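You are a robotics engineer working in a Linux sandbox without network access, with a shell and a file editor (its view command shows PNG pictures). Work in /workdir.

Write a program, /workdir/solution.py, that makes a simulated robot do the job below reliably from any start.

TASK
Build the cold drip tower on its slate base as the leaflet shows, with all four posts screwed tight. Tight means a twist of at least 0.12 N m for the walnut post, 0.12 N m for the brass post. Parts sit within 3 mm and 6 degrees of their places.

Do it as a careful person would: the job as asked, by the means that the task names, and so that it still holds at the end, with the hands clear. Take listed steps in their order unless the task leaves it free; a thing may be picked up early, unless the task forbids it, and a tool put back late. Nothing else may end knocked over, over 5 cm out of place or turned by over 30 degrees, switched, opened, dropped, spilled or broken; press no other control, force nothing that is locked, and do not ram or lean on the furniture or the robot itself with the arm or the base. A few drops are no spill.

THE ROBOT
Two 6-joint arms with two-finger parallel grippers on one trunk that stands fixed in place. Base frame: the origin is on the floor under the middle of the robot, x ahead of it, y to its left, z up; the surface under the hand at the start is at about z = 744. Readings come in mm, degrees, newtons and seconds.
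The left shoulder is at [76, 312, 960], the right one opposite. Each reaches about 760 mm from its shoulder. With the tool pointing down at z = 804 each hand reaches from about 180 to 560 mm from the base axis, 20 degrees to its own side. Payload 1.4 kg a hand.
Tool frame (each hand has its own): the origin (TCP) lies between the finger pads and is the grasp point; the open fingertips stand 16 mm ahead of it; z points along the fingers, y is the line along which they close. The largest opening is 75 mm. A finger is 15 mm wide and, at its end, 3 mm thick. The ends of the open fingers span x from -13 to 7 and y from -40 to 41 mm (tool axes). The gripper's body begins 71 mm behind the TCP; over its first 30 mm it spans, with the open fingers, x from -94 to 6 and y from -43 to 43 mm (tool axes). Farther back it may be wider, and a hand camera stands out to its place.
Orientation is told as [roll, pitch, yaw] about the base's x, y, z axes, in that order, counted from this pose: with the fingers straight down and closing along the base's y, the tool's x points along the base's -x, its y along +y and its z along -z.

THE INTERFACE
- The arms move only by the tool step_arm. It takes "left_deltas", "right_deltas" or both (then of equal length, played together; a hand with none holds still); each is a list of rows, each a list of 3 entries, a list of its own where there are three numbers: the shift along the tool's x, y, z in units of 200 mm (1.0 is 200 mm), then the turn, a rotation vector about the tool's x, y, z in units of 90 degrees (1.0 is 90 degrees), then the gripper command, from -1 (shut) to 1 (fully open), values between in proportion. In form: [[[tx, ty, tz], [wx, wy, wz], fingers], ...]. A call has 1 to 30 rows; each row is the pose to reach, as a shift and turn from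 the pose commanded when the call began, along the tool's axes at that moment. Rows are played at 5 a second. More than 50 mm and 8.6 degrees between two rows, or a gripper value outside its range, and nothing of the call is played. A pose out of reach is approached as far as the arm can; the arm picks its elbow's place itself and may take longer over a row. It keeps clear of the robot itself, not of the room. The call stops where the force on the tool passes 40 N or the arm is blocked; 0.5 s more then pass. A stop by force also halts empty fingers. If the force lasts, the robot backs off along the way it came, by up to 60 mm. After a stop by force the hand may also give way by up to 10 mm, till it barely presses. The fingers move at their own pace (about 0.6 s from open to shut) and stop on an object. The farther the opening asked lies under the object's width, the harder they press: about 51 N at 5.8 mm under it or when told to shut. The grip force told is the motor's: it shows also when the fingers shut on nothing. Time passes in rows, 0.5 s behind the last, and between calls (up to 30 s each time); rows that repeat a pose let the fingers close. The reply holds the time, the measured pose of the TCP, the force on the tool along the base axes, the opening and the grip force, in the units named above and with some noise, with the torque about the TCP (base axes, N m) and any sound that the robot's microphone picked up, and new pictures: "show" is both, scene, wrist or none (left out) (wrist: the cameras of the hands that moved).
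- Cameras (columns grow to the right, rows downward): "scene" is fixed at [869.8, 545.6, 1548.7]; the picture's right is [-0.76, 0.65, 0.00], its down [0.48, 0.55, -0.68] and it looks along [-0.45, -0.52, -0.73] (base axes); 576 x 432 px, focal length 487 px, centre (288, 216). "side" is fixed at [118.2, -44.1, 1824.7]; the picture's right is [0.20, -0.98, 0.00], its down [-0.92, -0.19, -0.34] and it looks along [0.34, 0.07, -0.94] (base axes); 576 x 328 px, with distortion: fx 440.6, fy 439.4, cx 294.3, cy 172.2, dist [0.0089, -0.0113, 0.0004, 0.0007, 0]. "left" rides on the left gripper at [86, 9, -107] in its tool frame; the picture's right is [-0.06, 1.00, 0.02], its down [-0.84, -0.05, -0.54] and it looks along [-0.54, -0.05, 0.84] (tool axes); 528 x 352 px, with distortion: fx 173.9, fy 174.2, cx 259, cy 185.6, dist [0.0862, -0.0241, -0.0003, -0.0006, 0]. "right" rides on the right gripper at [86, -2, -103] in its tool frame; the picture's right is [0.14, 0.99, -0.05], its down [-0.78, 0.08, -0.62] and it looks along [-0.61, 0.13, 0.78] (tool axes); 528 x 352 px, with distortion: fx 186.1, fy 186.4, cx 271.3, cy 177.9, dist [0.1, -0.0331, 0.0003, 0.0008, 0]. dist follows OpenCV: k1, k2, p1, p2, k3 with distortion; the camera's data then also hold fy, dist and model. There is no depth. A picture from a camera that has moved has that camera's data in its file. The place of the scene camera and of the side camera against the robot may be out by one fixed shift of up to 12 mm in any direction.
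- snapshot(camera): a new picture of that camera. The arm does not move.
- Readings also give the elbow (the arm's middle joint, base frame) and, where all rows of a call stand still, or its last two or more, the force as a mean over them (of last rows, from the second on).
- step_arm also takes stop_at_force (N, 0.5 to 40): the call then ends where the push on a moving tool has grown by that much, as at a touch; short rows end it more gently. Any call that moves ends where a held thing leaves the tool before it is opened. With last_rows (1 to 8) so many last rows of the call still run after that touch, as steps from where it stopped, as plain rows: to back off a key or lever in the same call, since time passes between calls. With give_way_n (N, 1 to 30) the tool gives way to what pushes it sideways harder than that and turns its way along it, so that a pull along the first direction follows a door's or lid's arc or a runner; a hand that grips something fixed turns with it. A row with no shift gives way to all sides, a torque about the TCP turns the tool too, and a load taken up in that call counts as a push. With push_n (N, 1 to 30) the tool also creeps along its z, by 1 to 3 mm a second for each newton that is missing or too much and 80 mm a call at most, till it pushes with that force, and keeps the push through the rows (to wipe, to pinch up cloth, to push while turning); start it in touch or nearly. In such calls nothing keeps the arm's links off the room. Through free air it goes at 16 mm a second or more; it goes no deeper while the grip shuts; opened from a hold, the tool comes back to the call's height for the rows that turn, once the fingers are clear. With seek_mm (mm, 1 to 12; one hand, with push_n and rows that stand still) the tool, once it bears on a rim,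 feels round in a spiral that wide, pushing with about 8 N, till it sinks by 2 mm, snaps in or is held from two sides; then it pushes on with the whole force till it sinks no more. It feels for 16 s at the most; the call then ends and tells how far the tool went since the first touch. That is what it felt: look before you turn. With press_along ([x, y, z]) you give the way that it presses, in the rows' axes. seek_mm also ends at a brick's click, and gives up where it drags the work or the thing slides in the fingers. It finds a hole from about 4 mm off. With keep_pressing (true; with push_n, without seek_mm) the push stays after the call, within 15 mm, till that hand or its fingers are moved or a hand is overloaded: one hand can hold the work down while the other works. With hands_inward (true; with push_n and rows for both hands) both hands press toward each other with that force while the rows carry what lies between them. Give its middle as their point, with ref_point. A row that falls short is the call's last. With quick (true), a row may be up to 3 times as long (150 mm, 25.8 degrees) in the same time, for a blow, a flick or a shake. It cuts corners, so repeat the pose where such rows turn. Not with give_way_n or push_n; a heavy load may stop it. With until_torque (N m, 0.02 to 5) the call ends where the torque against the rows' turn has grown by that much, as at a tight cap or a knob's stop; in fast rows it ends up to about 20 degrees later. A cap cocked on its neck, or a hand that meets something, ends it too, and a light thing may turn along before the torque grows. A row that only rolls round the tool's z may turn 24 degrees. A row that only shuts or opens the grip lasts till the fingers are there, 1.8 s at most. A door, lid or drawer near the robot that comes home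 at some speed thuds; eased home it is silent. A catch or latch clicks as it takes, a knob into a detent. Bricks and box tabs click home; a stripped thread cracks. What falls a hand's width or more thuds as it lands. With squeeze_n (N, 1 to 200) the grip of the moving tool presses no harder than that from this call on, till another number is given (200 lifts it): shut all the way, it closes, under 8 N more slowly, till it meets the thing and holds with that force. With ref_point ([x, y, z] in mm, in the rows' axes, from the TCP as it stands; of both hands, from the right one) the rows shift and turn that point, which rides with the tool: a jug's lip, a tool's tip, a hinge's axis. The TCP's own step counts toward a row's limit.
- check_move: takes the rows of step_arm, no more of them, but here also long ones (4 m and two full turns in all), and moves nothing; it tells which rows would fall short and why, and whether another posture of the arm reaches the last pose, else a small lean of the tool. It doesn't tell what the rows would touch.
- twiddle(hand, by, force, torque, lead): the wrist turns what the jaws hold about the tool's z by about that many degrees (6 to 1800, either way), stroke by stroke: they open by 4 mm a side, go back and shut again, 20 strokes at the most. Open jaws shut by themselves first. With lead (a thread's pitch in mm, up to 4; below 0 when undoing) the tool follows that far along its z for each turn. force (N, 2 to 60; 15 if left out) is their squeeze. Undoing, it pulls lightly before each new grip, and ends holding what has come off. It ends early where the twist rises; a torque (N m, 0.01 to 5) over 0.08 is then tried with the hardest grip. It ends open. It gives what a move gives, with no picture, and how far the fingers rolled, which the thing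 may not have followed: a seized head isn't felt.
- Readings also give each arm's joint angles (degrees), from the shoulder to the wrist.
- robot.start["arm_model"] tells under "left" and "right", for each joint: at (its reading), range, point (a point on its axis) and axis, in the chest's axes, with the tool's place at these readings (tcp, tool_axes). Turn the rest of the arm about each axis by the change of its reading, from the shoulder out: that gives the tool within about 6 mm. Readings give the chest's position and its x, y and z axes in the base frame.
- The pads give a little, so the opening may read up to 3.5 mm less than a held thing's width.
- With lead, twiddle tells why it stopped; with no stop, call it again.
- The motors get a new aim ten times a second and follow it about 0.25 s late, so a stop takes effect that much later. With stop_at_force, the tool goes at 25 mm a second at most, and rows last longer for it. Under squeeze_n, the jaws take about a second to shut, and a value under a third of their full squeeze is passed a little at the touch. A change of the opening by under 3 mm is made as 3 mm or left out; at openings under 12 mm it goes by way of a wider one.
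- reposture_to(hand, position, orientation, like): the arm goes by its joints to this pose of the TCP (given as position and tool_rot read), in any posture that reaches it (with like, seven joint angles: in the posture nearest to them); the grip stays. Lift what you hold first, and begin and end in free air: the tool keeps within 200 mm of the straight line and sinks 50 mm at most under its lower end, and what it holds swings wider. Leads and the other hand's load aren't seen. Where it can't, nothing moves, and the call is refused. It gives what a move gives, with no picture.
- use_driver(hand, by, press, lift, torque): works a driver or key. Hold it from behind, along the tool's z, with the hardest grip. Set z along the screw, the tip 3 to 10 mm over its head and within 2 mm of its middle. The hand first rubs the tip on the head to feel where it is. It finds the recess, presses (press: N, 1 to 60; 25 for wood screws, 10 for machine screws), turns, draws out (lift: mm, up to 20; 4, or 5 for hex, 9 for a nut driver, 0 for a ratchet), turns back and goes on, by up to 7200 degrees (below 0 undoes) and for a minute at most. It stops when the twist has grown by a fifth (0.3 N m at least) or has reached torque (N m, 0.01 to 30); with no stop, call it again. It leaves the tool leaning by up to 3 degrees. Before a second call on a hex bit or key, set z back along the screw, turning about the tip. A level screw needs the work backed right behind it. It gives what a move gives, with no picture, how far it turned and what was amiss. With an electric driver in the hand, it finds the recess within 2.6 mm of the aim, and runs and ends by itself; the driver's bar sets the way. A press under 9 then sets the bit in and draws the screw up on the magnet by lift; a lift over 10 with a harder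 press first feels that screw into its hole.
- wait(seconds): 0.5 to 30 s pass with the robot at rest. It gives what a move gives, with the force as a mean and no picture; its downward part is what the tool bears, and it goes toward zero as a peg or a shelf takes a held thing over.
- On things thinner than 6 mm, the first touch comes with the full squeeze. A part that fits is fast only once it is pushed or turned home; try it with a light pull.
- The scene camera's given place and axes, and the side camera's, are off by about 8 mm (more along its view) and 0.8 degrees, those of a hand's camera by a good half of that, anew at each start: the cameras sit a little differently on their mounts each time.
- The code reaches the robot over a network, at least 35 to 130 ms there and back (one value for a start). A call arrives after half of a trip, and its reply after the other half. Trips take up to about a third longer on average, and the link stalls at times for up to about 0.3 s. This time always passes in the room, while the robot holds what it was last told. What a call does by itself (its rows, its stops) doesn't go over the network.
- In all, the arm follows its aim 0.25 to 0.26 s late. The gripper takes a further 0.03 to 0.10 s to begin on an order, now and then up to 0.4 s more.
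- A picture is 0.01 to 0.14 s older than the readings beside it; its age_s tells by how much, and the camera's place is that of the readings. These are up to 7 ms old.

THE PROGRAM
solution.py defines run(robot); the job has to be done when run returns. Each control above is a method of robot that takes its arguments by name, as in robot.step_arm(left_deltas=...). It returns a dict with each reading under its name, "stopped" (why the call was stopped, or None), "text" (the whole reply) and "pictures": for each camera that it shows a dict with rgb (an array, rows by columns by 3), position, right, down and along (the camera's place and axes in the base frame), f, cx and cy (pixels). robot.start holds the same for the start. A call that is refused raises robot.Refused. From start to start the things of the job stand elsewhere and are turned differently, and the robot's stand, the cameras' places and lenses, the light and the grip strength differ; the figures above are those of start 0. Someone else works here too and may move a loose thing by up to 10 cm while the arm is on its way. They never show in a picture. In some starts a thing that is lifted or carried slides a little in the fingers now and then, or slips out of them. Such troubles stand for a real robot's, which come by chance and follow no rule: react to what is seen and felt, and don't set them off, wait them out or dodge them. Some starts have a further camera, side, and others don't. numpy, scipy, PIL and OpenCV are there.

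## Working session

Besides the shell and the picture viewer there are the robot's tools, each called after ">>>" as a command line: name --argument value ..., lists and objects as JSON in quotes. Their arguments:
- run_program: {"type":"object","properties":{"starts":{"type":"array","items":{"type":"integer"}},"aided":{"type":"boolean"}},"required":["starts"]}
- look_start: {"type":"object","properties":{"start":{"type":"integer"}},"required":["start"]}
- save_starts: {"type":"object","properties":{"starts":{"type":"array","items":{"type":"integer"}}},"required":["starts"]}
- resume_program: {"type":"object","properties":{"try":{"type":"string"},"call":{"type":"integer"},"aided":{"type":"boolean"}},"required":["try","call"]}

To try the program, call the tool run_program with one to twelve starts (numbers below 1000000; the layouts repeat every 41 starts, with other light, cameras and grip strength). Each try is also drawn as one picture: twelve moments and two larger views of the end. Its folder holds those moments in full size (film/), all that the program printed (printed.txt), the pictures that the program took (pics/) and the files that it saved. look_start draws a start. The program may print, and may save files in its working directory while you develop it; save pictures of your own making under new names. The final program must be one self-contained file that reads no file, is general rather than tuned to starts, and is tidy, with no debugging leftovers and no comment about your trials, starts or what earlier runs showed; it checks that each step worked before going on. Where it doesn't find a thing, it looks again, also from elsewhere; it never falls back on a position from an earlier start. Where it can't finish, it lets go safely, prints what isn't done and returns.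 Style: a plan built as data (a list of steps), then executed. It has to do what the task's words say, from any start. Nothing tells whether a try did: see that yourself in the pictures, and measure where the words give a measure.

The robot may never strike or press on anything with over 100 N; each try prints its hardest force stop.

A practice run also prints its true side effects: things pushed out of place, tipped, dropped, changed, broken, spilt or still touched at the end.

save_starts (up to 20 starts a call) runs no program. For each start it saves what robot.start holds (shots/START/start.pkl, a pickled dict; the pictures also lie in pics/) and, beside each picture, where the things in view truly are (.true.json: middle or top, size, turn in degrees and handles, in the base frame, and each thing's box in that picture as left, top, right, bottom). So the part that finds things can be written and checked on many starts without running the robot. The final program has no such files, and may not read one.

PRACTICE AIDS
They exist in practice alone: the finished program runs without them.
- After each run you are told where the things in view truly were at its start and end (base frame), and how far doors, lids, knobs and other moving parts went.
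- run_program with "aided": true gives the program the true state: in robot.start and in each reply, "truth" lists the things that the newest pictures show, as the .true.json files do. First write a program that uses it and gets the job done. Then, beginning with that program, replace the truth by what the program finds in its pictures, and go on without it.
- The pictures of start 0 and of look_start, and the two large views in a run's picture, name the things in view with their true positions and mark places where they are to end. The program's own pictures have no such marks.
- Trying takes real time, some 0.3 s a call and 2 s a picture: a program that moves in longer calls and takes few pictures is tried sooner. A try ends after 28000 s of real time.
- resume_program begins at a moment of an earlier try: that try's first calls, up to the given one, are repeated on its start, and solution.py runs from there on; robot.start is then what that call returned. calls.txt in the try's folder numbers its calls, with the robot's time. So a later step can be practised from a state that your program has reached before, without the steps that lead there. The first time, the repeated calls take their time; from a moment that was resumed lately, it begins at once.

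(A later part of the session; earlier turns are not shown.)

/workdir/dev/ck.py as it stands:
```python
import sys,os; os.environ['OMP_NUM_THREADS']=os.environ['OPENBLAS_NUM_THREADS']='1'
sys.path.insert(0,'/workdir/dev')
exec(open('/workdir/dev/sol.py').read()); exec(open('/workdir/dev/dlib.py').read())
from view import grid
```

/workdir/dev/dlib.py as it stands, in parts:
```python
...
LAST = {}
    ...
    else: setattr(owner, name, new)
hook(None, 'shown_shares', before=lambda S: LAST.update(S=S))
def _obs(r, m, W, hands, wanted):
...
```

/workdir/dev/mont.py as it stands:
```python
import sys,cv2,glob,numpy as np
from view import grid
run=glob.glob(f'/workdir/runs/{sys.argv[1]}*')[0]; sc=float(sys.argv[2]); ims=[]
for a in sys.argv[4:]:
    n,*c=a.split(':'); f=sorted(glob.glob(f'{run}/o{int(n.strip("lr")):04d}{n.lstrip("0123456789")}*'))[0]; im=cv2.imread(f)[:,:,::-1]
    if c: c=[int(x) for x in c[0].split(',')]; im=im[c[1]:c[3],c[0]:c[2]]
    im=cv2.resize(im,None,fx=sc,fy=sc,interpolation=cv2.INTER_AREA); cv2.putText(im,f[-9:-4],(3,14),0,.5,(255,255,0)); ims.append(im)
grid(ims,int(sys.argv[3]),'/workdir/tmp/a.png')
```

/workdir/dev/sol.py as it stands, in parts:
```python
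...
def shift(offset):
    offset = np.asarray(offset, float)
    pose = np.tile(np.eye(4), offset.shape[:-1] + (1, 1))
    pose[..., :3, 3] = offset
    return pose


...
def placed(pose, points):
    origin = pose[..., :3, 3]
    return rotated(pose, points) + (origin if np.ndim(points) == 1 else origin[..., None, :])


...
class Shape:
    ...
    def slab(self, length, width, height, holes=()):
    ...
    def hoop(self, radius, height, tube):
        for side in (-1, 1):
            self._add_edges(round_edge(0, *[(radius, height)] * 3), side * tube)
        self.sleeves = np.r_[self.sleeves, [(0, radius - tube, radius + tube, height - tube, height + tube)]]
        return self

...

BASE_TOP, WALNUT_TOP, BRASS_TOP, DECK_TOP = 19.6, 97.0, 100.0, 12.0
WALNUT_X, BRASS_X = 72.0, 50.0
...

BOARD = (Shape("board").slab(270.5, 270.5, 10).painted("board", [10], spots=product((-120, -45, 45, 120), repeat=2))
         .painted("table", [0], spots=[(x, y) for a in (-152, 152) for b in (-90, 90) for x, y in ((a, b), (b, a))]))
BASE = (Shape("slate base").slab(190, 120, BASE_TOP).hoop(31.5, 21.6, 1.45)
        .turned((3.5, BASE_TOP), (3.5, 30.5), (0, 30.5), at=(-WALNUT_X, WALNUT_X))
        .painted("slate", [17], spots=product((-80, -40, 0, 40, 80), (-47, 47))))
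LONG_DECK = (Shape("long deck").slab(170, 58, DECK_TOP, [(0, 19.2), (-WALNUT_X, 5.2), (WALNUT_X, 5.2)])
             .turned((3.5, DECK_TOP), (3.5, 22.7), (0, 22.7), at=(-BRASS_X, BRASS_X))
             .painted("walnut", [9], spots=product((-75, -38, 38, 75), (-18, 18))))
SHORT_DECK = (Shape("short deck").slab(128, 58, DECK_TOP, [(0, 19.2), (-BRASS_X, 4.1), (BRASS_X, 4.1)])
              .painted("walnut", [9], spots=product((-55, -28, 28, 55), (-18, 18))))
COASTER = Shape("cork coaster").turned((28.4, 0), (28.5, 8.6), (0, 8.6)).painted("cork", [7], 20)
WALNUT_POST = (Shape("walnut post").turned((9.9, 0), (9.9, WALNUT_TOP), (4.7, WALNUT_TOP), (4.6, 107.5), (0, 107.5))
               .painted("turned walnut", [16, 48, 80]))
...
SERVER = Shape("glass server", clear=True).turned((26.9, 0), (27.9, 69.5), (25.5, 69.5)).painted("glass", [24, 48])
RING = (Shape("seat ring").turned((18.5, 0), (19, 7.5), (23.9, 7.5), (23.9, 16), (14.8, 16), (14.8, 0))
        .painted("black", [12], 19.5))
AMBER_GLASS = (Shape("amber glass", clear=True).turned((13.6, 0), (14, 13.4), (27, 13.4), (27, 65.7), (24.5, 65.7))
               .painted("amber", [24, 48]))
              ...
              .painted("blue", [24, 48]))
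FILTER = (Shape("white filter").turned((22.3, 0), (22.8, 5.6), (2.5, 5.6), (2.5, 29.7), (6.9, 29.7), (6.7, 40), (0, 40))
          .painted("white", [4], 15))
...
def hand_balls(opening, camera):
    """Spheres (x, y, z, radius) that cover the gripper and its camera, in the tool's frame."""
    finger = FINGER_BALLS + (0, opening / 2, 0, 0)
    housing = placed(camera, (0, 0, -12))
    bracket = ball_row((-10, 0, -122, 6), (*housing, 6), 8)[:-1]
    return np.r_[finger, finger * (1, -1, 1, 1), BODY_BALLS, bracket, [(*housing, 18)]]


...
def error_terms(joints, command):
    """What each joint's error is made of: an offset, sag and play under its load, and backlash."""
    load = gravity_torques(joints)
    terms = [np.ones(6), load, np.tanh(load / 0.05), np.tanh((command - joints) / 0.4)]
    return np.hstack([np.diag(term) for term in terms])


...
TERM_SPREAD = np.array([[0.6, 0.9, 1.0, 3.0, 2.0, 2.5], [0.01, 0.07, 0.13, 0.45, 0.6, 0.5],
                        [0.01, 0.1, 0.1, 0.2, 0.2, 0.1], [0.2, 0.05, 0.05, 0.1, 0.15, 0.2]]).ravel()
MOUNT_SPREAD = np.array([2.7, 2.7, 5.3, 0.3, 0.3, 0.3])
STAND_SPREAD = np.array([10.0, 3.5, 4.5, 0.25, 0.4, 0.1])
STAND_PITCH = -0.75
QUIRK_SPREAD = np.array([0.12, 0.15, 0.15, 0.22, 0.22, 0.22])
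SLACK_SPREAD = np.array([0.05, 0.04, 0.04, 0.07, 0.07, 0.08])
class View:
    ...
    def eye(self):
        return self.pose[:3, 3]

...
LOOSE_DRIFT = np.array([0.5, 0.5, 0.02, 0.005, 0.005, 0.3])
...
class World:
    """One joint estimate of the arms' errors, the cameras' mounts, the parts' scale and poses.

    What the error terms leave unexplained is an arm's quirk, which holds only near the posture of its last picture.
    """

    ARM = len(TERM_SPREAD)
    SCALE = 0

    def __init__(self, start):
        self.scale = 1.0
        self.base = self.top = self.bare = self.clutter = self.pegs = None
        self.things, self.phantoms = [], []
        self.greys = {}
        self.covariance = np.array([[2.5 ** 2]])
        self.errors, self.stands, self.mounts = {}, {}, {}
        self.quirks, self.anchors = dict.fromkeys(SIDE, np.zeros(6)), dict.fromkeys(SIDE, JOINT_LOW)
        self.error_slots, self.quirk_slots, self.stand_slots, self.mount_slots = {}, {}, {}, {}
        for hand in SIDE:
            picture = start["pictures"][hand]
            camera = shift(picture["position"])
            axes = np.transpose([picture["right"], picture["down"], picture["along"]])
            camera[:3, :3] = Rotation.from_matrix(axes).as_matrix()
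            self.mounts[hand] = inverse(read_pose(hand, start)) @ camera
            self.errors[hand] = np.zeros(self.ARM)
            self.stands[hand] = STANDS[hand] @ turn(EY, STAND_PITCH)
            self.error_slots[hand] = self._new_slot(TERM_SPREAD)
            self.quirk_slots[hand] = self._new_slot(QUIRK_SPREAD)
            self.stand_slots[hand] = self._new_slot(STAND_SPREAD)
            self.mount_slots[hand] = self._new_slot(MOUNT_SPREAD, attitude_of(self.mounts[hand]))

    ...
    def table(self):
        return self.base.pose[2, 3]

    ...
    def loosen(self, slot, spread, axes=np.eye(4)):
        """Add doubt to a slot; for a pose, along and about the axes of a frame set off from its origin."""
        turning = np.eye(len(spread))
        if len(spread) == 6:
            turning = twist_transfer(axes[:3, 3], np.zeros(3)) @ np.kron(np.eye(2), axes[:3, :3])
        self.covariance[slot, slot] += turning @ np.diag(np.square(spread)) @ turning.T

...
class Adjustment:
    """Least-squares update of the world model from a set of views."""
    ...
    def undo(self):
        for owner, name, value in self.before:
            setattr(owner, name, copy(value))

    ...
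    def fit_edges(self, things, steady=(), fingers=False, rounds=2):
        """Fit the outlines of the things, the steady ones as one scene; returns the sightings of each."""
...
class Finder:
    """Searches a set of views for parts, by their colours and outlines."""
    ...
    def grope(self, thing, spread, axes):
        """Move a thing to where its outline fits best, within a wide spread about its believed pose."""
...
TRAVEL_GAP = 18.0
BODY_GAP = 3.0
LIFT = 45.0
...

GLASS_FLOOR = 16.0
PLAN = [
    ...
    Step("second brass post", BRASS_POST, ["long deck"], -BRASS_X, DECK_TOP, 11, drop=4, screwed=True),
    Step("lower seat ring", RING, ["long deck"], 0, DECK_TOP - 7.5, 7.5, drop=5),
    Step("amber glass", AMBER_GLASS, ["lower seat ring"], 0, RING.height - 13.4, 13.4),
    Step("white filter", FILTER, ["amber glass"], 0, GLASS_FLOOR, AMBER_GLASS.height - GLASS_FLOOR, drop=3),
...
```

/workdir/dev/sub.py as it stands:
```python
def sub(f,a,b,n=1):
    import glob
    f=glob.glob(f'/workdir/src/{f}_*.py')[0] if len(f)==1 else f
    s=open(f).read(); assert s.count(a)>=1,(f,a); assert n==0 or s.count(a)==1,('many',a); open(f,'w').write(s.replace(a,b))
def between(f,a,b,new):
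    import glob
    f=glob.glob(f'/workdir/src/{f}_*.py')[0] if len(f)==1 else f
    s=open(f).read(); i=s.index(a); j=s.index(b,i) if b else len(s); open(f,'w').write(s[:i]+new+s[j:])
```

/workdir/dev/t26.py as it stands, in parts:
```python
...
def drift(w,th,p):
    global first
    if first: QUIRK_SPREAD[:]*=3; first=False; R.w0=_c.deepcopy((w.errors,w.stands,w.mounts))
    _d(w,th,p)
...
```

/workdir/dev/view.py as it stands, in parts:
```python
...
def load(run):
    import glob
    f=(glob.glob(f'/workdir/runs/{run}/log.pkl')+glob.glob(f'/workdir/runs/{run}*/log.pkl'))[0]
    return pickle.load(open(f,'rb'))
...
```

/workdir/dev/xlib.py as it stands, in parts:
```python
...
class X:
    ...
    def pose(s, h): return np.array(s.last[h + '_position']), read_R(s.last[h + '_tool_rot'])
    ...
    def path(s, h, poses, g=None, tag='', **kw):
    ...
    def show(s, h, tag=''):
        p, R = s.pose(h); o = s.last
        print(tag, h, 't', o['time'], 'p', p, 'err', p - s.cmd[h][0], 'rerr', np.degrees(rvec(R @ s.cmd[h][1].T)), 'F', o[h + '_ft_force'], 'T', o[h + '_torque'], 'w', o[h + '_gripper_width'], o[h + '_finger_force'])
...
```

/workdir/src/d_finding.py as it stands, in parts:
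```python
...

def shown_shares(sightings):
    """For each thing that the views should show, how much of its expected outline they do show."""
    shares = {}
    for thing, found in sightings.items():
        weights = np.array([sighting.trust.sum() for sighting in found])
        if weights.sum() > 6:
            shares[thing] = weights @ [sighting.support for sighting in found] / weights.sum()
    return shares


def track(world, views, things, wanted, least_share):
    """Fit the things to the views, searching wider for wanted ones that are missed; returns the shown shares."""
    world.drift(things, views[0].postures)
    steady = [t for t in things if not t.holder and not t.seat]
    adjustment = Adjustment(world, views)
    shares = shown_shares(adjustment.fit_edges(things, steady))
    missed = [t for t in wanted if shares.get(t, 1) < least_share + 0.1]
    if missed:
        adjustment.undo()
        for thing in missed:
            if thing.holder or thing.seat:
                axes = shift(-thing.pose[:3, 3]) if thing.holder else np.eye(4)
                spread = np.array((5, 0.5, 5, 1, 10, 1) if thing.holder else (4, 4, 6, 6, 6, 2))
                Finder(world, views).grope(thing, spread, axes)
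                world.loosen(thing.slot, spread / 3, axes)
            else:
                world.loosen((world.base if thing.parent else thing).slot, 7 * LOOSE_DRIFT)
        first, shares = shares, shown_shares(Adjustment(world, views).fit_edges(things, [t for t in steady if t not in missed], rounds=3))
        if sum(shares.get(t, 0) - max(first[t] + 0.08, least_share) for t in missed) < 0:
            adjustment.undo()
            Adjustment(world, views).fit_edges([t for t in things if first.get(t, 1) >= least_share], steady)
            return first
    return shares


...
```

```bash
cd /workdir && sed -n 55,96p src/b_shapes.py; cat dev/est.py dev/sub.py dev/build.py dev/lg.sh; ls runs | tail -30
```

```text
def round_edge(x, corner, before, after):
    count = max(8, int(2 * np.pi * corner[0] / EDGE_STEP))
    a = np.arange(count) * 2 * np.pi / count
    out = np.c_[np.cos(a), np.sin(a), 0 * a]
    point, face, other_face = (out * r + EZ * z for r, z in (corner, before, after))
    return np.stack([point + EX * x, np.cross(EZ, out), face - point, other_face - point], axis=1)


class Shape:
    """Edges, smooth flanks and solids of a part, with its foot at the origin."""

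    def __init__(self, name, clear=False):
        self.name, self.clear = name, clear
        self.edges = np.zeros((0, 4, 3))
        self.tubes = np.zeros(0)
        self.flanks = np.zeros((0, 5))
        self.solids = np.zeros((0, FACETS + 2, 4))
        self.sleeves = np.zeros((0, 5))
        self.box = self.mouth = None
        self.round = True
        self.paint = []

    def _add_edges(self, edges, tube=0.0):
        self.edges = np.r_[self.edges, edges]
        self.tubes = np.r_[self.tubes, np.full(len(edges), tube)]
        self.height = self.edges[:, 0, 2].max()
        self.radius = norm(self.edges[:, 0, :2]).max()

    def turned(self, *profile, at=(0,)):
        """Add a turned piece; its (radius, height) profile runs up the outside, then inward."""
        bore = profile[-1][0] or -np.inf
        for x in at:
            for before, corner, after in zip(((0, profile[0][1]),) + profile, profile, profile[1:]):
                self._add_edges(round_edge(x, corner, before, after))
            for (r0, z0), (r1, z1) in zip(profile, profile[1:]):
                if z1 > z0:
                    count = max(1, int((z1 - z0) / EDGE_STEP) - 1)
                    facing = unit(np.array([z1 - z0, r0 - r1], float))
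                    self.flanks = np.r_[self.flanks, [
                        (x, r0 + t * (r1 - r0), z0 + t * (z1 - z0), *facing)
                        for t in np.arange(1, count + 1) / (count + 1)]]
                    self.solids = np.r_[self.solids, [prism(x, (r0, z0), (r1, z1))]]
"""replay a run's estimator events with the present code"""
from ck import *
import json,copy as _c
cv2.setNumThreads(1)
TN={'slate base':'slate tower base','seat ring':'black seat ring','amber glass':'amber grounds glass','blue glass':'blue water glass'}
class Rep:
    def __init__(s,run,fresh=False):
        s.dir=glob.glob(f'/workdir/runs/{run}*')[0]; s.ev=pickle.load(open(s.dir+'/events.pkl','rb')); s.fresh=fresh
        s.P=sorted([f for f in glob.glob(s.dir+'/pics/*.png') if not os.path.basename(f).startswith('000_')],key=lambda f:int(os.path.basename(f).split('_')[0]))
        s.start=pickle.load(open(s.dir+'/start.pkl','rb')); s.w=World(s.start); s.last={}; s.T={}
    def posture(s,h,raw):
        old=s.last.get(h)
        if old is not None and old.n==raw[0]: return old
        p=Posture(raw[1],raw[2],error_terms(raw[1],raw[3]),np.zeros(6)); p.n=raw[0]; p.command=raw[3]
        s.last[h]=p; return p
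    def view(s,raw):
        f=s.P[raw[1]]; v=View(raw[0],dict(json.load(open(f[:-3]+'json')),rgb=cv2.imread(f)[:,:,::-1].copy()),{h:s.posture(h,r) for h,r in raw[2].items()}); s.w.aim(v); return v
    def sync(s,old):
        w=s.w; B=w.base.pose@inverse([p for i,n,p,*_ in old if n=='slate base'][0])
        for i,n,p,holder,parent,seat in old:
            if i not in s.T:
                c=[t for t in w.things if t.shape.name==n and t not in s.T.values() and norm((t.pose-B@p)[:3,3])<15]
                s.T[i]=c[0] if c else w.add(SHAPES[n],B@p,(1,1,1,1,1,1))
            s.T[i].seat=seat or None
        w.things=[s.T[i] for i,*_ in old]
    def play(s,upto=1e9):
        for name,n,a in s.ev:
            w=s.w
            if n>upto: return
            if name=='survey':
                f=s.dir+'/survey.pkl'
                if s.fresh or not os.path.exists(f):
                    s.V=[s.view(r) for r in a[0]]; survey(w,s.V,[p.shape for p in PLAN]); dump(w,f)
                else: s.w=w=undump(f)
                w.covariance*=4
                if w.base.pose[0,0]<0: w.base.pose=w.base.pose@turn(EZ,180)
            elif name=='track':
                s.sync(a[5]); V=[s.view(r) for r in a[0]]; wanted=[s.T[i] for i in a[2]]
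                s.before=[t.pose for t in wanted]; s.args=(w,V,[s.T[i] for i in a[1]],wanted,a[3])
                if n==upto: return
                r=track(*s.args); yield n,V,wanted,r,{s.T[i]:v for i,v in a[4].items()},a[6]
            elif name=='reset' and a[0] in s.T: w.reset(s.T[a[0]],*a[1:5],parent=s.T.get(a[5]))
            elif name=='loosen' and a[0] in s.T: w.loosen(s.T[a[0]].slot,*a[1:])
            elif name=='find_base_again': find_base_again(Finder(w,[s.view(r) for r in a[0]]))
    def err(s,t,V,truth):
        w=s.w; g=lambda t:placed(w.pose_of(t,V[0].postures),EZ*t.shape.height*w.scale/2)
        b=[x['centre'] for x in truth or [] if x['name']==TN['slate base']]
        if not b: return None
        e=[g(t)-g(w.base)-np.subtract(x['centre'],b[0]) for x in truth if x['name']==TN.get(t.shape.name,t.shape.name)]
        e=min(e,key=norm,default=None); return e if e is not None and norm(e)<25 else None
def per_view(V,wanted):
    return ' '.join(nm(t)[:9]+'='+'/'.join(''.join(f'{x.support:.2f}'[1:] for x in LAST['S'].get(t,[]) if x.view is v) or '-' for v in V) for t in wanted)
exec(os.environ.get('X',''))
if __name__=='__main__':
    R=Rep(sys.argv[1],'fresh' in sys.argv); lo,hi=int(sys.argv[2]),int(sys.argv[3]); os.makedirs('/workdir/runs/off',exist_ok=True)
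    for n,V,wanted,r,old,truth in R.play(hi+.5):
        if n>=lo:
            e=R.err(wanted[0],V,truth); overlay(LAST['S'],f'/workdir/runs/off/o{n:04d}')
            print(n,''.join(v.hand[0] for v in V),per_view(V,wanted+[R.w.base]*(R.w.base not in wanted)),'' if e is None else e.round(1),*[v.posture.slack.round(1) for v in V if 'slack' in sys.argv])
def sub(f,a,b,n=1):
    import glob
    f=glob.glob(f'/workdir/src/{f}_*.py')[0] if len(f)==1 else f
    s=open(f).read(); assert s.count(a)>=1,(f,a); assert n==0 or s.count(a)==1,('many',a); open(f,'w').write(s.replace(a,b))
def between(f,a,b,new):
    import glob
    f=glob.glob(f'/workdir/src/{f}_*.py')[0] if len(f)==1 else f
    s=open(f).read(); i=s.index(a); j=s.index(b,i) if b else len(s); open(f,'w').write(s[:i]+new+s[j:])
import sys,glob
s='\n\n'.join(open(f).read().rstrip('\n')+'\n' for f in sorted(glob.glob('/workdir/src/*.py')))
open('/workdir/dev/sol.py','w').write(s)
open('/workdir/solution.py','w').write(s+''.join('\n\n'+open(f).read() for f in sys.argv[1:]))
#!/bin/bash
# lg.sh RUN from to [pattern]
awk -F'[][ ]' -v a=$2 -v b=$3 '$2>=a && $2<=b' /workdir/runs/$1*/say.txt | sed -e 's/ miss \[.*//' -e 's/|.*upd/ upd/' -e 's/ s [01]\.[0-9]*$//' -e 's/  */ /g' -e 's/ entry.*//' -e 's/^\[\([0-9]*\) [0-9]*s\]/\1/' | grep -E "${4:-.}" | cut -c1-170
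010_start69
010_start72
010_start74
010_start76
010_start81
011_start43
011_start47
011_start81
012_start81
013_start81
014_start81
015_start81
016_start43
016_start52
016_start69
016_start81
018_start1
018_start10
018_start11
018_start12
018_start2
018_start3
018_start4
018_start5
018_start6
018_start7
018_start8
018_start9
019_start3
off
```

```bash
cd /workdir && cat dev/x5.py; python3 - <<'E'
import json,glob
f=sorted(glob.glob('shots/0/pics/*.true.json'))
d=json.load(open(f[-1]))
print(json.dumps(d)[:3500])
E
```

```text
np.set_printoptions(precision=2,suppress=True)
def run(robot):
    w=World(robot.start); A=Arms(robot,w)
    for h in SIDE: w.stands[h]=STANDS[h]
    for h in sorted(SIDE,key=lambda h:-A.tool(h)[2,3]):
        t=A.tool(h); A.glide(h,raised(t,max(0,960-t[2,3])),lookout(h,*REST),step=30)
    for h in SIDE:
        A.glide(h,lookout(h,260,200,930,0,0),step=30); print('before',A.settle(h,A.tool(h)),A.settle(h,A.tool(h)))
        try: A.glide(h,lookout(h,140,280,900,0,0),step=40)
        except Failed as f: print(f,A.reply[h+'_position'])
        A.glide(h,lookout(h,300,200,930,0,0),step=30); print('adrift',A.settle(h,A.tool(h)),A.settle(h,A.tool(h)))
        o=A.reply; r=robot.reposture_to(hand=h,position=o[h+'_position'],orientation=o[h+'_tool_rot'],like=o[h+'_joint angles'])
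        print(r['time']-o['time'],o[h+'_position'],r[h+'_position'],r['stopped'],[l for l in r['text'].split('\n') if not l.startswith(('left_','right_','time','chest'))])
        A.commands[h]=read_joints(h,o); print('after',A.settle(h,A.tool(h)),A.settle(h,A.tool(h)))
        t=A.reply['time']; A.openings[h]=0; A.move(h,[A.commands[h]],squeeze_n=20); print('shut one row',A.reply['time']-t,A.postures[h].opening)
        t=A.reply['time']; A.openings[h]=75; A.move(h,[A.commands[h]]); print('open one row',A.reply['time']-t,A.postures[h].opening)
        A.glide(h,lookout(h,*REST),step=30)
{"time_s": 0.0, "things": [{"name": "slate tower base", "centre": [502.0, -83.0, 760.0], "size": [201.0, 127.0, 33.0], "yaw": -179.0, "tilt": 0, "foot_top_z": [744.0, 777.0], "box": [306, 142, 368, 226]}, {"name": "cork coaster", "centre": [331.0, -250.0, 759.0], "size": [60.0, 60.0, 10.0], "yaw": -11.0, "tilt": 0, "foot_top_z": [755.0, 764.0], "box": [382, 249, 409, 275]}, {"name": "glass server", "centre": [572.0, -256.0, 792.0], "size": [59.0, 58.0, 74.0], "yaw": 155.0, "tilt": 0, "foot_top_z": [755.0, 829.0], "box": [397, 148, 427, 180]}, {"name": "long deck", "centre": [316.0, -18.0, 763.0], "size": [180.0, 61.0, 24.0], "yaw": 77.0, "tilt": 4, "foot_top_z": [744.0, 781.0], "box": [259, 221, 338, 277]}, {"name": "short deck", "centre": [439.0, 142.0, 761.0], "size": [135.0, 61.0, 13.0], "yaw": -103.0, "tilt": 0, "foot_top_z": [755.0, 767.0], "box": [215, 167, 275, 210]}, {"name": "black seat ring", "centre": [318.0, 261.0, 763.0], "size": [51.0, 51.0, 17.0], "yaw": -67.0, "tilt": 0, "foot_top_z": [755.0, 772.0], "box": [174, 215, 196, 236]}, {"name": "brass finial", "centre": [589.0, 330.0, 754.0], "size": [20.0, 20.0, 27.0], "yaw": 95.0, "tilt": 88, "foot_top_z": [739.0, 768.0], "box":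 [185, 119, 195, 129]}, {"name": "black seat ring", "centre": [475.0, 298.0, 763.0], "size": [51.0, 51.0, 17.0], "yaw": 105.0, "tilt": 0, "foot_top_z": [755.0, 772.0], "box": [179, 154, 199, 173]}, {"name": "brass finial", "centre": [464.0, 250.0, 768.0], "size": [20.0, 20.0, 27.0], "yaw": -123.0, "tilt": 0, "foot_top_z": [755.0, 782.0], "box": [202, 166, 210, 176]}, {"name": "amber grounds glass", "centre": [424.0, -256.0, 790.0], "size": [57.0, 57.0, 70.0], "yaw": 109.0, "tilt": 0, "foot_top_z": [755.0, 824.0], "box": [391, 206, 421, 235]}, {"name": "white filter", "centre": [339.0, -333.0, 776.0], "size": [48.0, 48.0, 43.0], "yaw": -89.0, "tilt": 0, "foot_top_z": [755.0, 798.0], "box": [420, 255, 441, 276]}, {"name": "drip spreader", "centre": [465.0, -327.0, 763.0], "size": [59.0, 59.0, 16.0], "yaw": -97.0, "tilt": 0, "foot_top_z": [755.0, 771.0], "box": [421, 201, 447, 226]}, {"name": "blue water glass", "centre": [540.0, -332.0, 797.0], "size": [57.0, 57.0, 85.0], "yaw": 148.0, "tilt": 0, "foot_top_z": [755.0, 839.0], "box": [427, 165, 460, 196]}, {"name": "drip nozzle", "centre": [579.0, -416.0, 796.0], "size": [25.0, 25.0, 82.0], "yaw": -89.0, "tilt": 0, "foot_top_z": [755.0, 837.0], "box": [470, 165, 488, 180]}, {"name": "walnut cover", "centre": [438.0, -460.0, 768.0], "size": [58.0, 58.0, 27.0], "yaw": -60.0, "tilt": 0, "foot_top_z": [755.0, 782.0], "box": [475, 222, 501, 247]}, {"name": "walnut post", "centre": [538.0, 152.0, 811.0], "size": [21.0, 21.0, 114.0], "yaw": 96.0, "tilt": 0, "foot_top_z": [755.0, 868.0], "box": [242, 132, 254, 157]}]}
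```

```bash
cd /workdir && python3 - <<'E'
import pickle,glob,re,collections
c=collections.Counter(); ex={}
for f in glob.glob('runs/018_start*/*.pkl'):
    try: L=pickle.load(open(f,'rb'))
    except Exception as e: print(f,e); continue
    def walk(o):
        if isinstance(o,str):
            if 'row' in o:
                k=re.sub(r'[\d.]+(, [\d.]+)*','#',o); c[k]+=1; ex[k]=max(ex.get(k,''),o,key=len)
        elif isinstance(o,dict): [walk(v) for v in o.values()]
        elif isinstance(o,(list,tuple)): [walk(v) for v in o]
    walk(L)
for k,n in c.most_common(7): print(n,ex[k][:600],'\n')
E
cat dev/x4.py | head -40
```

```text
880 every row is in reach 

145 left hand would fall short: row 3, 4, 5, 6, 7, 8, 9, 10, 11, 12, 13, 14, 15, 16, 17, 18, 19, 20, 21, 22, 23, 24, 25, 26, 27, 28, 29 (row 3: the arm would meet the robot's body; short by 41.0 mm and 7.0 degrees; no clear posture reaches the last pose from here) 

107 right hand would fall short: row 3, 4, 5, 6, 7, 8, 9, 10, 11, 12, 13, 14, 15, 16, 17, 18, 19, 20, 21, 22, 23, 24, 25, 26, 27, 28, 29 (row 3: the arm would meet the robot's body; short by 12.0 mm and 1.0 degrees; no clear posture reaches the last pose from here) 

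46 left hand would fall short: row 14, 15, 16, 17, 18, 19, 20, 21, 22, 23, 24, 25, 26, 27, 28, 29 (row 14: the arm would meet the robot's body; short by 6.0 mm and 0.0 degrees; no clear posture reaches the last pose from here; it does with the tool turned by [-25.0, 6.0, -15.0] degrees about the base axes) 

30 right hand would fall short: row 9, 10, 11, 12, 13, 14, 15, 16, 17, 18, 19, 20, 21, 22, 23, 24, 25, 26, 27, 28, 29 (row 9: the arm would meet the robot's body; short by 5.0 mm and 0.0 degrees; no clear posture reaches the last pose from here; it does with the tool turned by [-2.0, 15.0, 0.0] degrees about the base axes) 

29 left hand would fall short: row 6, 7, 8, 9, 10, 11, 12, 13, 14, 15, 16, 17, 18, 19, 20, 21, 22, 23, 24, 25, 26, 27, 28, 29 (row 6: the arm would meet the robot's body; short by 6.0 mm and 0.0 degrees; no clear posture reaches the last pose from here; it does with the tool turned by [-4.0, 15.0, 0.0] degrees about the base axes) 

21 right hand would fall short: row 7, 8, 9, 10, 11, 12, 13, 14, 15, 16, 17, 18, 19, 20, 21, 22, 23, 24, 25, 26, 27, 28, 29 (row 7: the arm would meet the robot's body; short by 6.0 mm and 0.0 degrees; no clear posture reaches the last pose from here; it does with the tool turned by [-26.0, 9.0, -12.0] degrees about the base axes) 

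import pickle,time,re
def fr(q): return np.array([.35,.35,.3,.7,.84,.9])+np.array([0,.11,.11,.3,.6,0])*np.abs(gravity_torques(q))
def run(robot):
    t0=time.time(); w=World(robot.start); A=Arms(robot,w); rng=np.random.default_rng(int(abs(sum(robot.start['left_position']))*10)); out=[]; G=[]
    for h in SIDE: w.stands[h]=STANDS[h]
    for h in sorted(SIDE,key=lambda h:-A.tool(h)[2,3]):
        t=A.tool(h); A.glide(h,raised(t,max(0,960-t[2,3])),lookout(h,*REST),step=30)
    h=('left','right')[rng.integers(2)]; S=STANDS[h]
    A.glide(h,lookout(h,330,300,980,0,0),step=30)
    here=forward(S,A.commands[h]); balls=hand_balls(75,w.mounts[h])
    while len(G)<110:
        g=lookout(h,rng.uniform(130,260),rng.uniform(-50,560),rng.uniform(760,980),rng.uniform(-110,110),rng.uniform(-30,40))
        pre=shift((90,0,20))@g; way=np.r_[line_between(here,pre,3),line_between(pre,g,26)]; q=backward(S,way)
        if joint_room(q).min()<2: continue
        tw=[twist_between(np.eye(4),inverse(here)@p) for p in way]
        try: r=robot.check_move(**{h+'_deltas':[[(t[:3]/200).tolist(),(t[3:]/90).tolist(),1.0] for t in tw]})
        except robot.Refused as e: print(e); continue
        G.append((q,r['text']))
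    pickle.dump((h,w.mounts[h],G,out),open('x.pkl','wb')); print('guard',round(time.time()-t0))
    sg=np.array([1,1,-1,1,-1,1.]); wave=lambda n:np.resize((1,1,-1,-1),n)
    for k in range(6):
        while True:
            g=lookout(h,rng.uniform(280,500),rng.uniform(-120,350),rng.uniform(950,1060),rng.uniform(-80,30),rng.choice([0,10,25,50,80])); q=backward(S,g)
            way=np.linspace(A.joints(h),q,20)
            if joint_room(q)>7 and forward(S,way)[:,2,3].min()>935 and forward(S,way)[:,0,3].max()<520: break
        try:
            A.travel(h,[q]); out.append(('travel',k,q,A.commands[h],A.postures[h].joints))
            for a in (1.1,1.4,1.8):
                for s in (1,-1):
                    A.move(h,q-DROOP+np.outer(np.r_[wave(8),0]*a*s,fr(q)*sg)); out.append((('const',a,s),k,q,A.commands[h],A.postures[h].joints))
            for rep in range(3):
                for v in ((2.2,.6,12),(1.7,.9,12),(1.7,.9,20),(1.4,.9,12)):
                    q2=backward(S,shift(rng.normal(size=3)*3)@g); sizes=np.r_[np.linspace(*v),0]
                    A.move(h,q2-DROOP+np.outer(sizes*wave(len(sizes)),fr(q)*sg)); out.append((('fade',)+v,k,q2,A.commands[h],A.postures[h].joints))
        except Failed as f: print(f); break
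    pickle.dump((h,w.mounts[h],G,out),open('x.pkl','wb')); print('real',round(time.time()-t0),'sim',A.reply['time'])
```

```bash
cd /workdir && cp -r src tmp/src_c7 && python3 - <<'E'
import sys; sys.path.insert(0,'/workdir/dev')
from sub import *
# estimator
sub('c','''an offset, sag and play under its load, and backlash."""''','''an offset, sag and play under its load, backlash and a gain."""''')
sub('c','np.tanh((command - joints) / 0.4)]','np.tanh((command - joints) / 0.4), joints / 100]')
sub('c','''[0.01, 0.1, 0.1, 0.2, 0.2, 0.1], [0.2, 0.05, 0.05, 0.1, 0.15, 0.2]]).ravel()''','''[0.01, 0.1, 0.1, 0.2, 0.2, 0.1], [0.2, 0.05, 0.05, 0.1, 0.15, 0.2], [0.4] * 6]).ravel()
USUAL_ERRORS = np.r_[np.zeros(24), 0.2, 0.3, 0.3, 0.3, 0, 0]''')
sub('c','self.errors[hand] = np.zeros(self.ARM)','self.errors[hand] = USUAL_ERRORS')
sub('c','''    ARM = len(TERM_SPREAD)
''','')
sub('c','STAND_SPREAD = np.array([10.0,','STAND_SPREAD = np.array([12.0,')
sub('c','QUIRK_SPREAD = np.array([0.12, 0.15, 0.15, 0.22, 0.22, 0.22])','QUIRK_SPREAD = np.array([0.16, 0.22, 0.22, 0.3, 0.3, 0.3])')
# shapes
sub('b','19.6, 97.0, 100.0, 12.0','19.8, 96.0, 100.0, 12.0')
sub('b','slab(270.5, 270.5, 10)','slab(269.3, 269.3, 10)')
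sub('b','slab(190, 120, BASE_TOP).hoop(31.5, 21.6, 1.45)','slab(189.1, 119.2, BASE_TOP).hoop(31.4, 21.7, 1.45)')
sub('b','slab(170, 58,','slab(169.2, 57.5,')
sub('b','slab(128, 58,','slab(127.4, 57.5,')
sub('b','(28.5, 8.6), (0, 8.6)','(28.4, 8.8), (0, 8.8)')
sub('b','(4.6, 107.5), (0, 107.5)','(4.6, 107), (0, 107)')
sub('b','(6.7, 40), (0, 40)','(6.7, 40.4), (0, 40.4)')
sub('b','housing = placed(camera, (0, 0, -12))','housing = placed(camera, (0, 6, -12))')
sub('g','GLASS_FLOOR = 16.0','GLASS_FLOOR = 17.5')
sub('g','DECK_TOP - 7.5, 7.5','DECK_TOP - 7.8, 7.8',0)
sub('g','RING.height - 13.4, 13.4','RING.height - 13.8, 13.8',0)
sub('b','(19, 7.5), (23.9, 7.5)','(19, 7.8), (23.9, 7.8)')
sub('b','(14, 13.4), (27, 13.4)','(14, 13.8), (27, 13.8)',0)
sub('f','BODY_GAP = 3.0','BODY_GAP = 6.0')
E
python3 dev/build.py dev/dlib.py; cd dev; (timeout 560 python3 est.py 016_start69 0 330 fresh > ../tmp/e69.txt 2>&1 &) ; timeout 560 python3 est.py 016_start81 0 900 fresh > ../tmp/e81.txt 2>&1; wc -l ../tmp/e69.txt ../tmp/e81.txt; grep -E "^[0-9]+ (lr|rl)" ../tmp/e69.txt | cut -c1-100 | head -50
```

```text
   90 ../tmp/e69.txt
  198 ../tmp/e81.txt
  288 total
73 rl cork_coas=.88/.42 slate_bas=.92/.78 [ 0.2  0.9 -0.5]
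76 rl cork_coas=.88/.61 slate_bas=.87/.78 [ 0.1 -0.1 -0.7]
79 rl cork_coas=.87/.60 slate_bas=.89/.77 [ 0.1  0.5 -0.3]
82 rl cork_coas=.88/.60 slate_bas=.90/.77 [0.4 0.4 0.1]
85 rl cork_coas=.88/.88 slate_bas=.89/.80 [ 0.3  0.3 -0.4]
88 rl cork_coas=.86/.69 slate_bas=.90/.79 [-0.3  0.7 -0.3]
91 rl cork_coas=.92/.68 slate_bas=.87/.78 [ 0.1  0.8 -0.4]
94 rl cork_coas=.92/.87 slate_bas=.91/.78 [ 0.6  0.4 -0.5]
97 rl cork_coas=.91/.69 slate_bas=.90/.77 [ 0.1 -0.2 -0.7]
100 rl cork_coas=.94/.69 slate_bas=.87/.78 [ 0.7  0.1 -0.3]
103 rl cork_coas=.86/.72 slate_bas=.88/.76 [ 0.2  0.3 -0.1]
106 rl cork_coas=.94/.70 slate_bas=.87/.77 [ 0.3  0.6 -0.2]
109 rl cork_coas=.93/.68 slate_bas=.88/.77 [ 0.8 -0.1  0.3]
112 rl cork_coas=.90/.65 slate_bas=.86/.75 [ 0.4  0.4 -0.4]
115 rl cork_coas=.87/.66 slate_bas=.89/.75 [-0.4  0.3  0.2]
118 rl cork_coas=.89/.65 slate_bas=.88/.75 [-0.1  0.6  0.1]
121 rl cork_coas=.86/.73 slate_bas=.89/.74 [-0.   0.7  0.2]
124 rl cork_coas=.88/.65 slate_bas=.89/.75 [ 0.1  0.1 -0.5]
127 rl cork_coas=.92/.64 slate_bas=.90/.76 [ 0.3  0.7 -0.4]
130 rl cork_coas=.90/.53 slate_bas=.87/.74 [-0.3 -0.  -0.5]
137 rl cork_coas=.84/.64 slate_bas=.91/.87 [-0.3  0.5 -0.8]
140 rl cork_coas=.97/.79 slate_bas=.93/.87 [-0.4  0.8  0.2]
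143 rl cork_coas=.00/.86 slate_bas=.93/.88 [-0.3  0.6  0. ]
146 rl cork_coas=.93/.86 slate_bas=.86/.86 [-0.9  0.5  0.3]
149 rl cork_coas=.00/.87 slate_bas=.91/.88 [0.1 0.4 0.8]
152 rl cork_coas=.98/.90 slate_bas=.93/.87 [-0.7  0.   0.8]
155 rl cork_coas=.96/.82 slate_bas=.89/.88 [-0.4  0.6  0.3]
158 rl cork_coas=.00/.90 slate_bas=.93/.88 [-0.4  0.4  0.5]
161 rl cork_coas=.99/.91 slate_bas=.93/.89 [-0.6  0.2  0.5]
164 rl cork_coas=.97/.85 slate_bas=.91/.87 [-0.2 -0.5  0.9]
167 rl cork_coas=.98/.90 slate_bas=.93/.88 [-0.8  0.5  0.7]
170 rl cork_coas=.95/.85 slate_bas=.93/.87 [-0.2 -0.2  0.3]
173 rl cork_coas=.97/.92 slate_bas=.94/.87 [-0.6 -0.1  0.2]
176 rl cork_coas=.97/.96 slate_bas=.92/.88 [-0.5  0.3 -0.1]
179 rl cork_coas=.94/.80 slate_bas=.93/.87 [-0.7  0.2  0.2]
182 rl cork_coas=.97/.90 slate_bas=.95/.86 [-0.1  0.  -0.3]
185 rl cork_coas=.98/.91 slate_bas=.94/.87 [-0.6  0.6  0.6]
188 rl cork_coas=.92/.73 slate_bas=.93/.86 [-0.5 -0.3  0. ]
192 rl cork_coas=.86/.88 slate_bas=.94/.85 [0.  2.2 1.3]
211 lr walnut_po=.93/.33 slate_bas=.44/.71 
214 lr walnut_po=.90/.37 slate_bas=.53/.73 
217 lr walnut_po=.92/.35 slate_bas=.59/.73 
220 lr walnut_po=.91/.27 slate_bas=.48/.70 
223 lr walnut_po=.91/.28 slate_bas=.46/.71 
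226 lr walnut_po=.92/.27 slate_bas=.51/.70 
229 lr walnut_po=.92/.31 slate_bas=.56/.70 
232 lr walnut_po=.90/.29 slate_bas=.54/.69 
235 lr walnut_po=.92/.39 slate_bas=.63/.72 
238 lr walnut_po=.92/.34 slate_bas=.62/.70 
241 lr walnut_po=.90/.34 slate_bas=.64/.70 
```

```bash
cd /workdir && awk '$1>=192 && $1<=300' tmp/e69.txt | cut -c1-100 | sed -n '1,8p;24,40p'; python3 dev/mont.py off 0.5 2 211l 211r; grep -E "^[0-9]+ (lr|rl)" tmp/e81.txt | cut -c1-110 | awk 'NR%4==0' | head -40
```

```text
192 rl cork_coas=.86/.88 slate_bas=.94/.85 [0.  2.2 1.3]
196 l walnut_po=.94 slate_bas=- 
199 l walnut_po=.91 slate_bas=- 
202 l walnut_po=.95 slate_bas=- 
206 l walnut_po=.97 slate_bas=- 
208 r slate_bas=.73 [0. 0. 0.]
211 lr walnut_po=.93/.33 slate_bas=.44/.71 
214 lr walnut_po=.90/.37 slate_bas=.53/.73 
262 lr walnut_po=.91/.36 slate_bas=.78/.72 
265 lr walnut_po=.92/.36 slate_bas=.77/.69 
268 lr walnut_po=.91/.27 slate_bas=.71/.70 
272 r slate_bas=.72 [0. 0. 0.]
275 lr walnut_po=.89/.53 slate_bas=.42/.68 
278 lr walnut_po=.94/.86 slate_bas=.76/.70 
281 lr walnut_po=.92/.88 slate_bas=.78/.71 
284 lr walnut_po=.90/.89 slate_bas=.78/.70 
287 lr walnut_po=.90/.83 slate_bas=.78/.70 
290 lr walnut_po=.92/.79 slate_bas=.76/.70 
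293 lr walnut_po=.92/.81 slate_bas=.79/.67 
296 lr walnut_po=.91/.76 slate_bas=.81/.69 
299 lr walnut_po=.92/.88 slate_bas=.79/.69 
81 lr cork_coas=.90/.91 slate_bas=.92/.87 [-0.3  0.7  1.2]
93 lr cork_coas=.92/.86 slate_bas=.95/.83 [-0.2  0.7  1.4]
121 rl walnut_po=.96/.86 slate_bas=.93/.85 [-0.2  1.5  0.4]
133 rl walnut_po=.96/.87 slate_bas=.87/.83 [0.6 1.6 0.1]
145 rl walnut_po=.92/.85 slate_bas=.78/.84 [ 0.2  0.9 -0. ]
277 rl walnut_po=.87/.90 slate_bas=.93/.88 
289 rl walnut_po=.87/.90 slate_bas=.92/.88 
301 rl walnut_po=.86/.86 slate_bas=.91/.88 
314 rl walnut_po=.86/.87 slate_bas=.92/.87 
421 lr glass_ser=.57/.69 cork_coas=.77/.79 slate_bas=.86/.82 [-0.2  3.   1. ]
433 lr glass_ser=.69/.43 cork_coas=.82/.84 slate_bas=.88/.84 [-0.   3.6  0.3]
520 rl brass_pos=.83/.92 long_deck=.88/.81 slate_bas=-/.82 
532 rl brass_pos=.79/.89 long_deck=.84/.81 slate_bas=-/.81 
692 rl brass_pos=.82/.93 long_deck=.85/.76 slate_bas=.81/.89 
823 lr seat_ring=.73/.82 long_deck=.83/.86 slate_bas=.88/.87 [ 1.   0.2 -0.2]
835 lr seat_ring=.78/.79 long_deck=.83/.82 slate_bas=.89/.88 [ 1.1 -0.1 -0.3]
848 lr seat_ring=.97/.88 slate_bas=.88/.88 [ 1.2 -0.2  0.1]
875 lr amber_gla=.58/.57 seat_ring=.50/.84 slate_bas=.00/- [ 1.6 -0.5 -1.2]
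```

View /workdir/tmp/a.png

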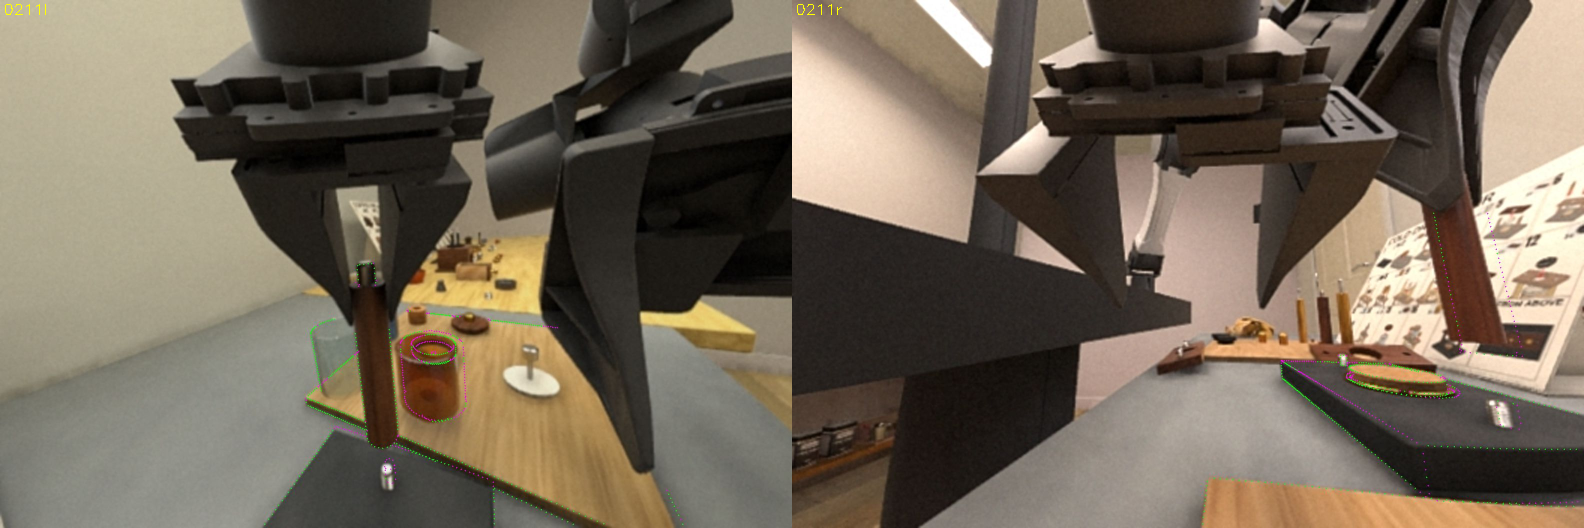

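```bash
cd /workdir && python3 - <<'E'
import sys; sys.path.insert(0,'/workdir/dev')
from sub import *
sub('d','''        weights = np.array([sighting.trust.sum() for sighting in found])
        if weights.sum() > 6:
            shares[thing] = weights @ [sighting.support for sighting in found] / weights.sum()
''','''        weights, supports = np.array([s.trust.sum() for s in found]), np.array([s.support for s in found])
        if weights.sum() > 6:
            shares[thing] = np.min(supports[weights > 12] + leniency, initial=weights @ supports / weights.sum())
''')
sub('d','def shown_shares(sightings):','def shown_shares(sightings, leniency=0.15):')
sub('d','''how much of its expected outline they do show."""''','''how much of its expected outline they do show.

    The share exceeds that in the worst view by no more than the leniency.
    """''')
sub('d','''        adjustment.undo()
        for thing in missed:
''','''        adjustment.undo()
        for slot in world.quirk_slots.values():
            world.loosen(slot, 2 * QUIRK_SPREAD)
        for thing in missed:
''')
sub('/workdir/dev/dlib.py',"before=lambda S: LAST","before=lambda S, *a, **k: LAST")
E
grep -n "shown_shares" src/*.py; sed -n '/def grope/,/^    def \|^def /p' src/d_finding.py
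```

```text
src/d_finding.py:301:def shown_shares(sightings, leniency=0.15):
src/d_finding.py:319:    shares = shown_shares(adjustment.fit_edges(things, steady))
src/d_finding.py:333:        first, shares = shares, shown_shares(Adjustment(world, views).fit_edges(things, [t for t in steady if t not in missed], rounds=3))
    def grope(self, thing, spread, axes):
        """Move a thing to where its outline fits best, within a wide spread about its believed pose."""
        carrier = self.world.carrier(thing, self.views[0].postures)
        transfer = twist_transfer(axes[:3, 3], np.zeros(3))
        for size, blurred in ((1, 1), (0.5, 1), (0.25, 1), (0.12, 0), (0.06, 0)):
            twists = np.r_[np.zeros((1, 6)), self.random.normal(size=(int(200 + 1500 * size), 6))] * spread * size
            tried = twisted(thing.pose, twists @ transfer.T)
            thing.pose = tried[self.edge_scores(thing.shape, carrier @ tried, blurred).argmax()]

    def find(self, shape, least_score, where=None):
```

```bash
cd /workdir && python3 - <<'E'
import sys; sys.path.insert(0,'/workdir/dev')
from sub import *
between('d','def track(','def find_clutter','''def unsettle(world, views, thing):
    """Allow that a thing has slid in the fingers or in its seat, or has been pushed along the table."""
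    if thing.holder or thing.seat:
        axes = shift(-thing.pose[:3, 3]) if thing.holder else np.eye(4)
        spread = np.array((5, 0.5, 5, 1, 10, 1) if thing.holder else (4, 4, 6, 6, 6, 2))
        Finder(world, views).grope(thing, spread, axes)
        world.loosen(thing.slot, spread / 3, axes)
    else:
        world.loosen((world.base if thing.parent else thing).slot, 7 * LOOSE_DRIFT)


def track(world, views, things, wanted, least_share):
    """Fit the things to the views; returns the shown shares.

    Where wanted things are missed, the fit is tried with more doubt about the arms, then about those things.
    """
    world.drift(things, views[0].postures)
    steady = [t for t in things if not t.holder and not t.seat]
    adjustment = Adjustment(world, views)
    first = shown_shares(adjustment.fit_edges(things, steady))
    missed = [t for t in wanted if first.get(t, 1) < least_share + 0.1]
    if not missed:
        return first
    for doubt, moved in ((2.5, []), (0.5, missed)):
        adjustment.undo()
        for slot in world.quirk_slots.values():
            world.loosen(slot, doubt * QUIRK_SPREAD)
        for thing in moved:
            unsettle(world, views, thing)
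        shares = shown_shares(Adjustment(world, views).fit_edges(things, [t for t in steady if t not in moved], rounds=3))
        if sum(shares.get(t, 0) - max(first[t] + 0.08, least_share) for t in missed) > 0:
            return shares
    adjustment.undo()
    Adjustment(world, views).fit_edges([t for t in things if first.get(t, 1) >= least_share], steady)
    return first


''')
E
python3 dev/build.py dev/dlib.py; cd dev; (timeout 560 python3 est.py 016_start69 205 300 > ../tmp/e69.txt 2>&1 &) ; timeout 560 python3 est.py 016_start81 400 450 > ../tmp/e81.txt 2>&1; head -8 ../tmp/e69.txt; cat ../tmp/e81.txt; cd ..;  python3 dev/mont.py off 0.5 2 433l 433r
```

```text
206 l walnut_po=.97 slate_bas=- 
208 r slate_bas=.72 [0. 0. 0.]
211 lr walnut_po=.89/.29 slate_bas=.71/.72 
214 lr walnut_po=.84/.91 slate_bas=.59/.73 
217 lr walnut_po=.84/.85 slate_bas=.63/.72 
220 lr walnut_po=.86/.79 slate_bas=.61/.69 
223 lr walnut_po=.84/.60 slate_bas=.58/.70 
226 lr walnut_po=.84/.76 slate_bas=.59/.70 
400 l glass_ser=.72 slate_bas=- [-1.3  2.2 -2.9]
403 l glass_ser=.78 slate_bas=- [-1.4  2.2 -3.2]
407 l glass_ser=.86 slate_bas=- [-0.7  1.6 -3.1]
409 r cork_coas=.79 slate_bas=.85 [ 1.3 -0.9  0.6]
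412 lr glass_ser=.63/.42 cork_coas=.76/.89 slate_bas=.91/.83 [ 2.4 -0.7 -1.2]
415 lr glass_ser=.57/.69 cork_coas=.79/.79 slate_bas=.89/.83 [0.4 1.9 0.8]
418 lr glass_ser=.46/.44 cork_coas=.62/.81 slate_bas=.84/.82 [1.  0.3 0.7]
421 lr glass_ser=.57/.69 cork_coas=.77/.79 slate_bas=.86/.82 [-0.2  3.   1. ]
424 lr glass_ser=.61/.64 cork_coas=.83/.87 slate_bas=.86/.84 [0.1 3.5 0.4]
427 lr glass_ser=.49/.72 cork_coas=.69/.81 slate_bas=.86/.83 [0.6 3.6 0.4]
430 lr glass_ser=.52/.75 cork_coas=.79/.81 slate_bas=.89/.83 [0.6 3.9 0.4]
433 lr glass_ser=.52/.54 cork_coas=.82/.84 slate_bas=.89/.83 [-0.   3.6  0.3]
436 lr glass_ser=.52/.73 cork_coas=.73/.80 slate_bas=.85/.83 [0.3 3.2 0.5]
439 lr glass_ser=.56/.65 cork_coas=.82/.84 slate_bas=.86/.84 [0.5 2.9 0.1]
443 lr glass_ser=.61/.37 slate_bas=.88/.84 [ 0.4  0.4 -1.9]
446 l long_deck=.91 slate_bas=- [2.9 1.3 0.7]
449 l long_deck=.92 slate_bas=- [3.1 1.7 0.7]
```

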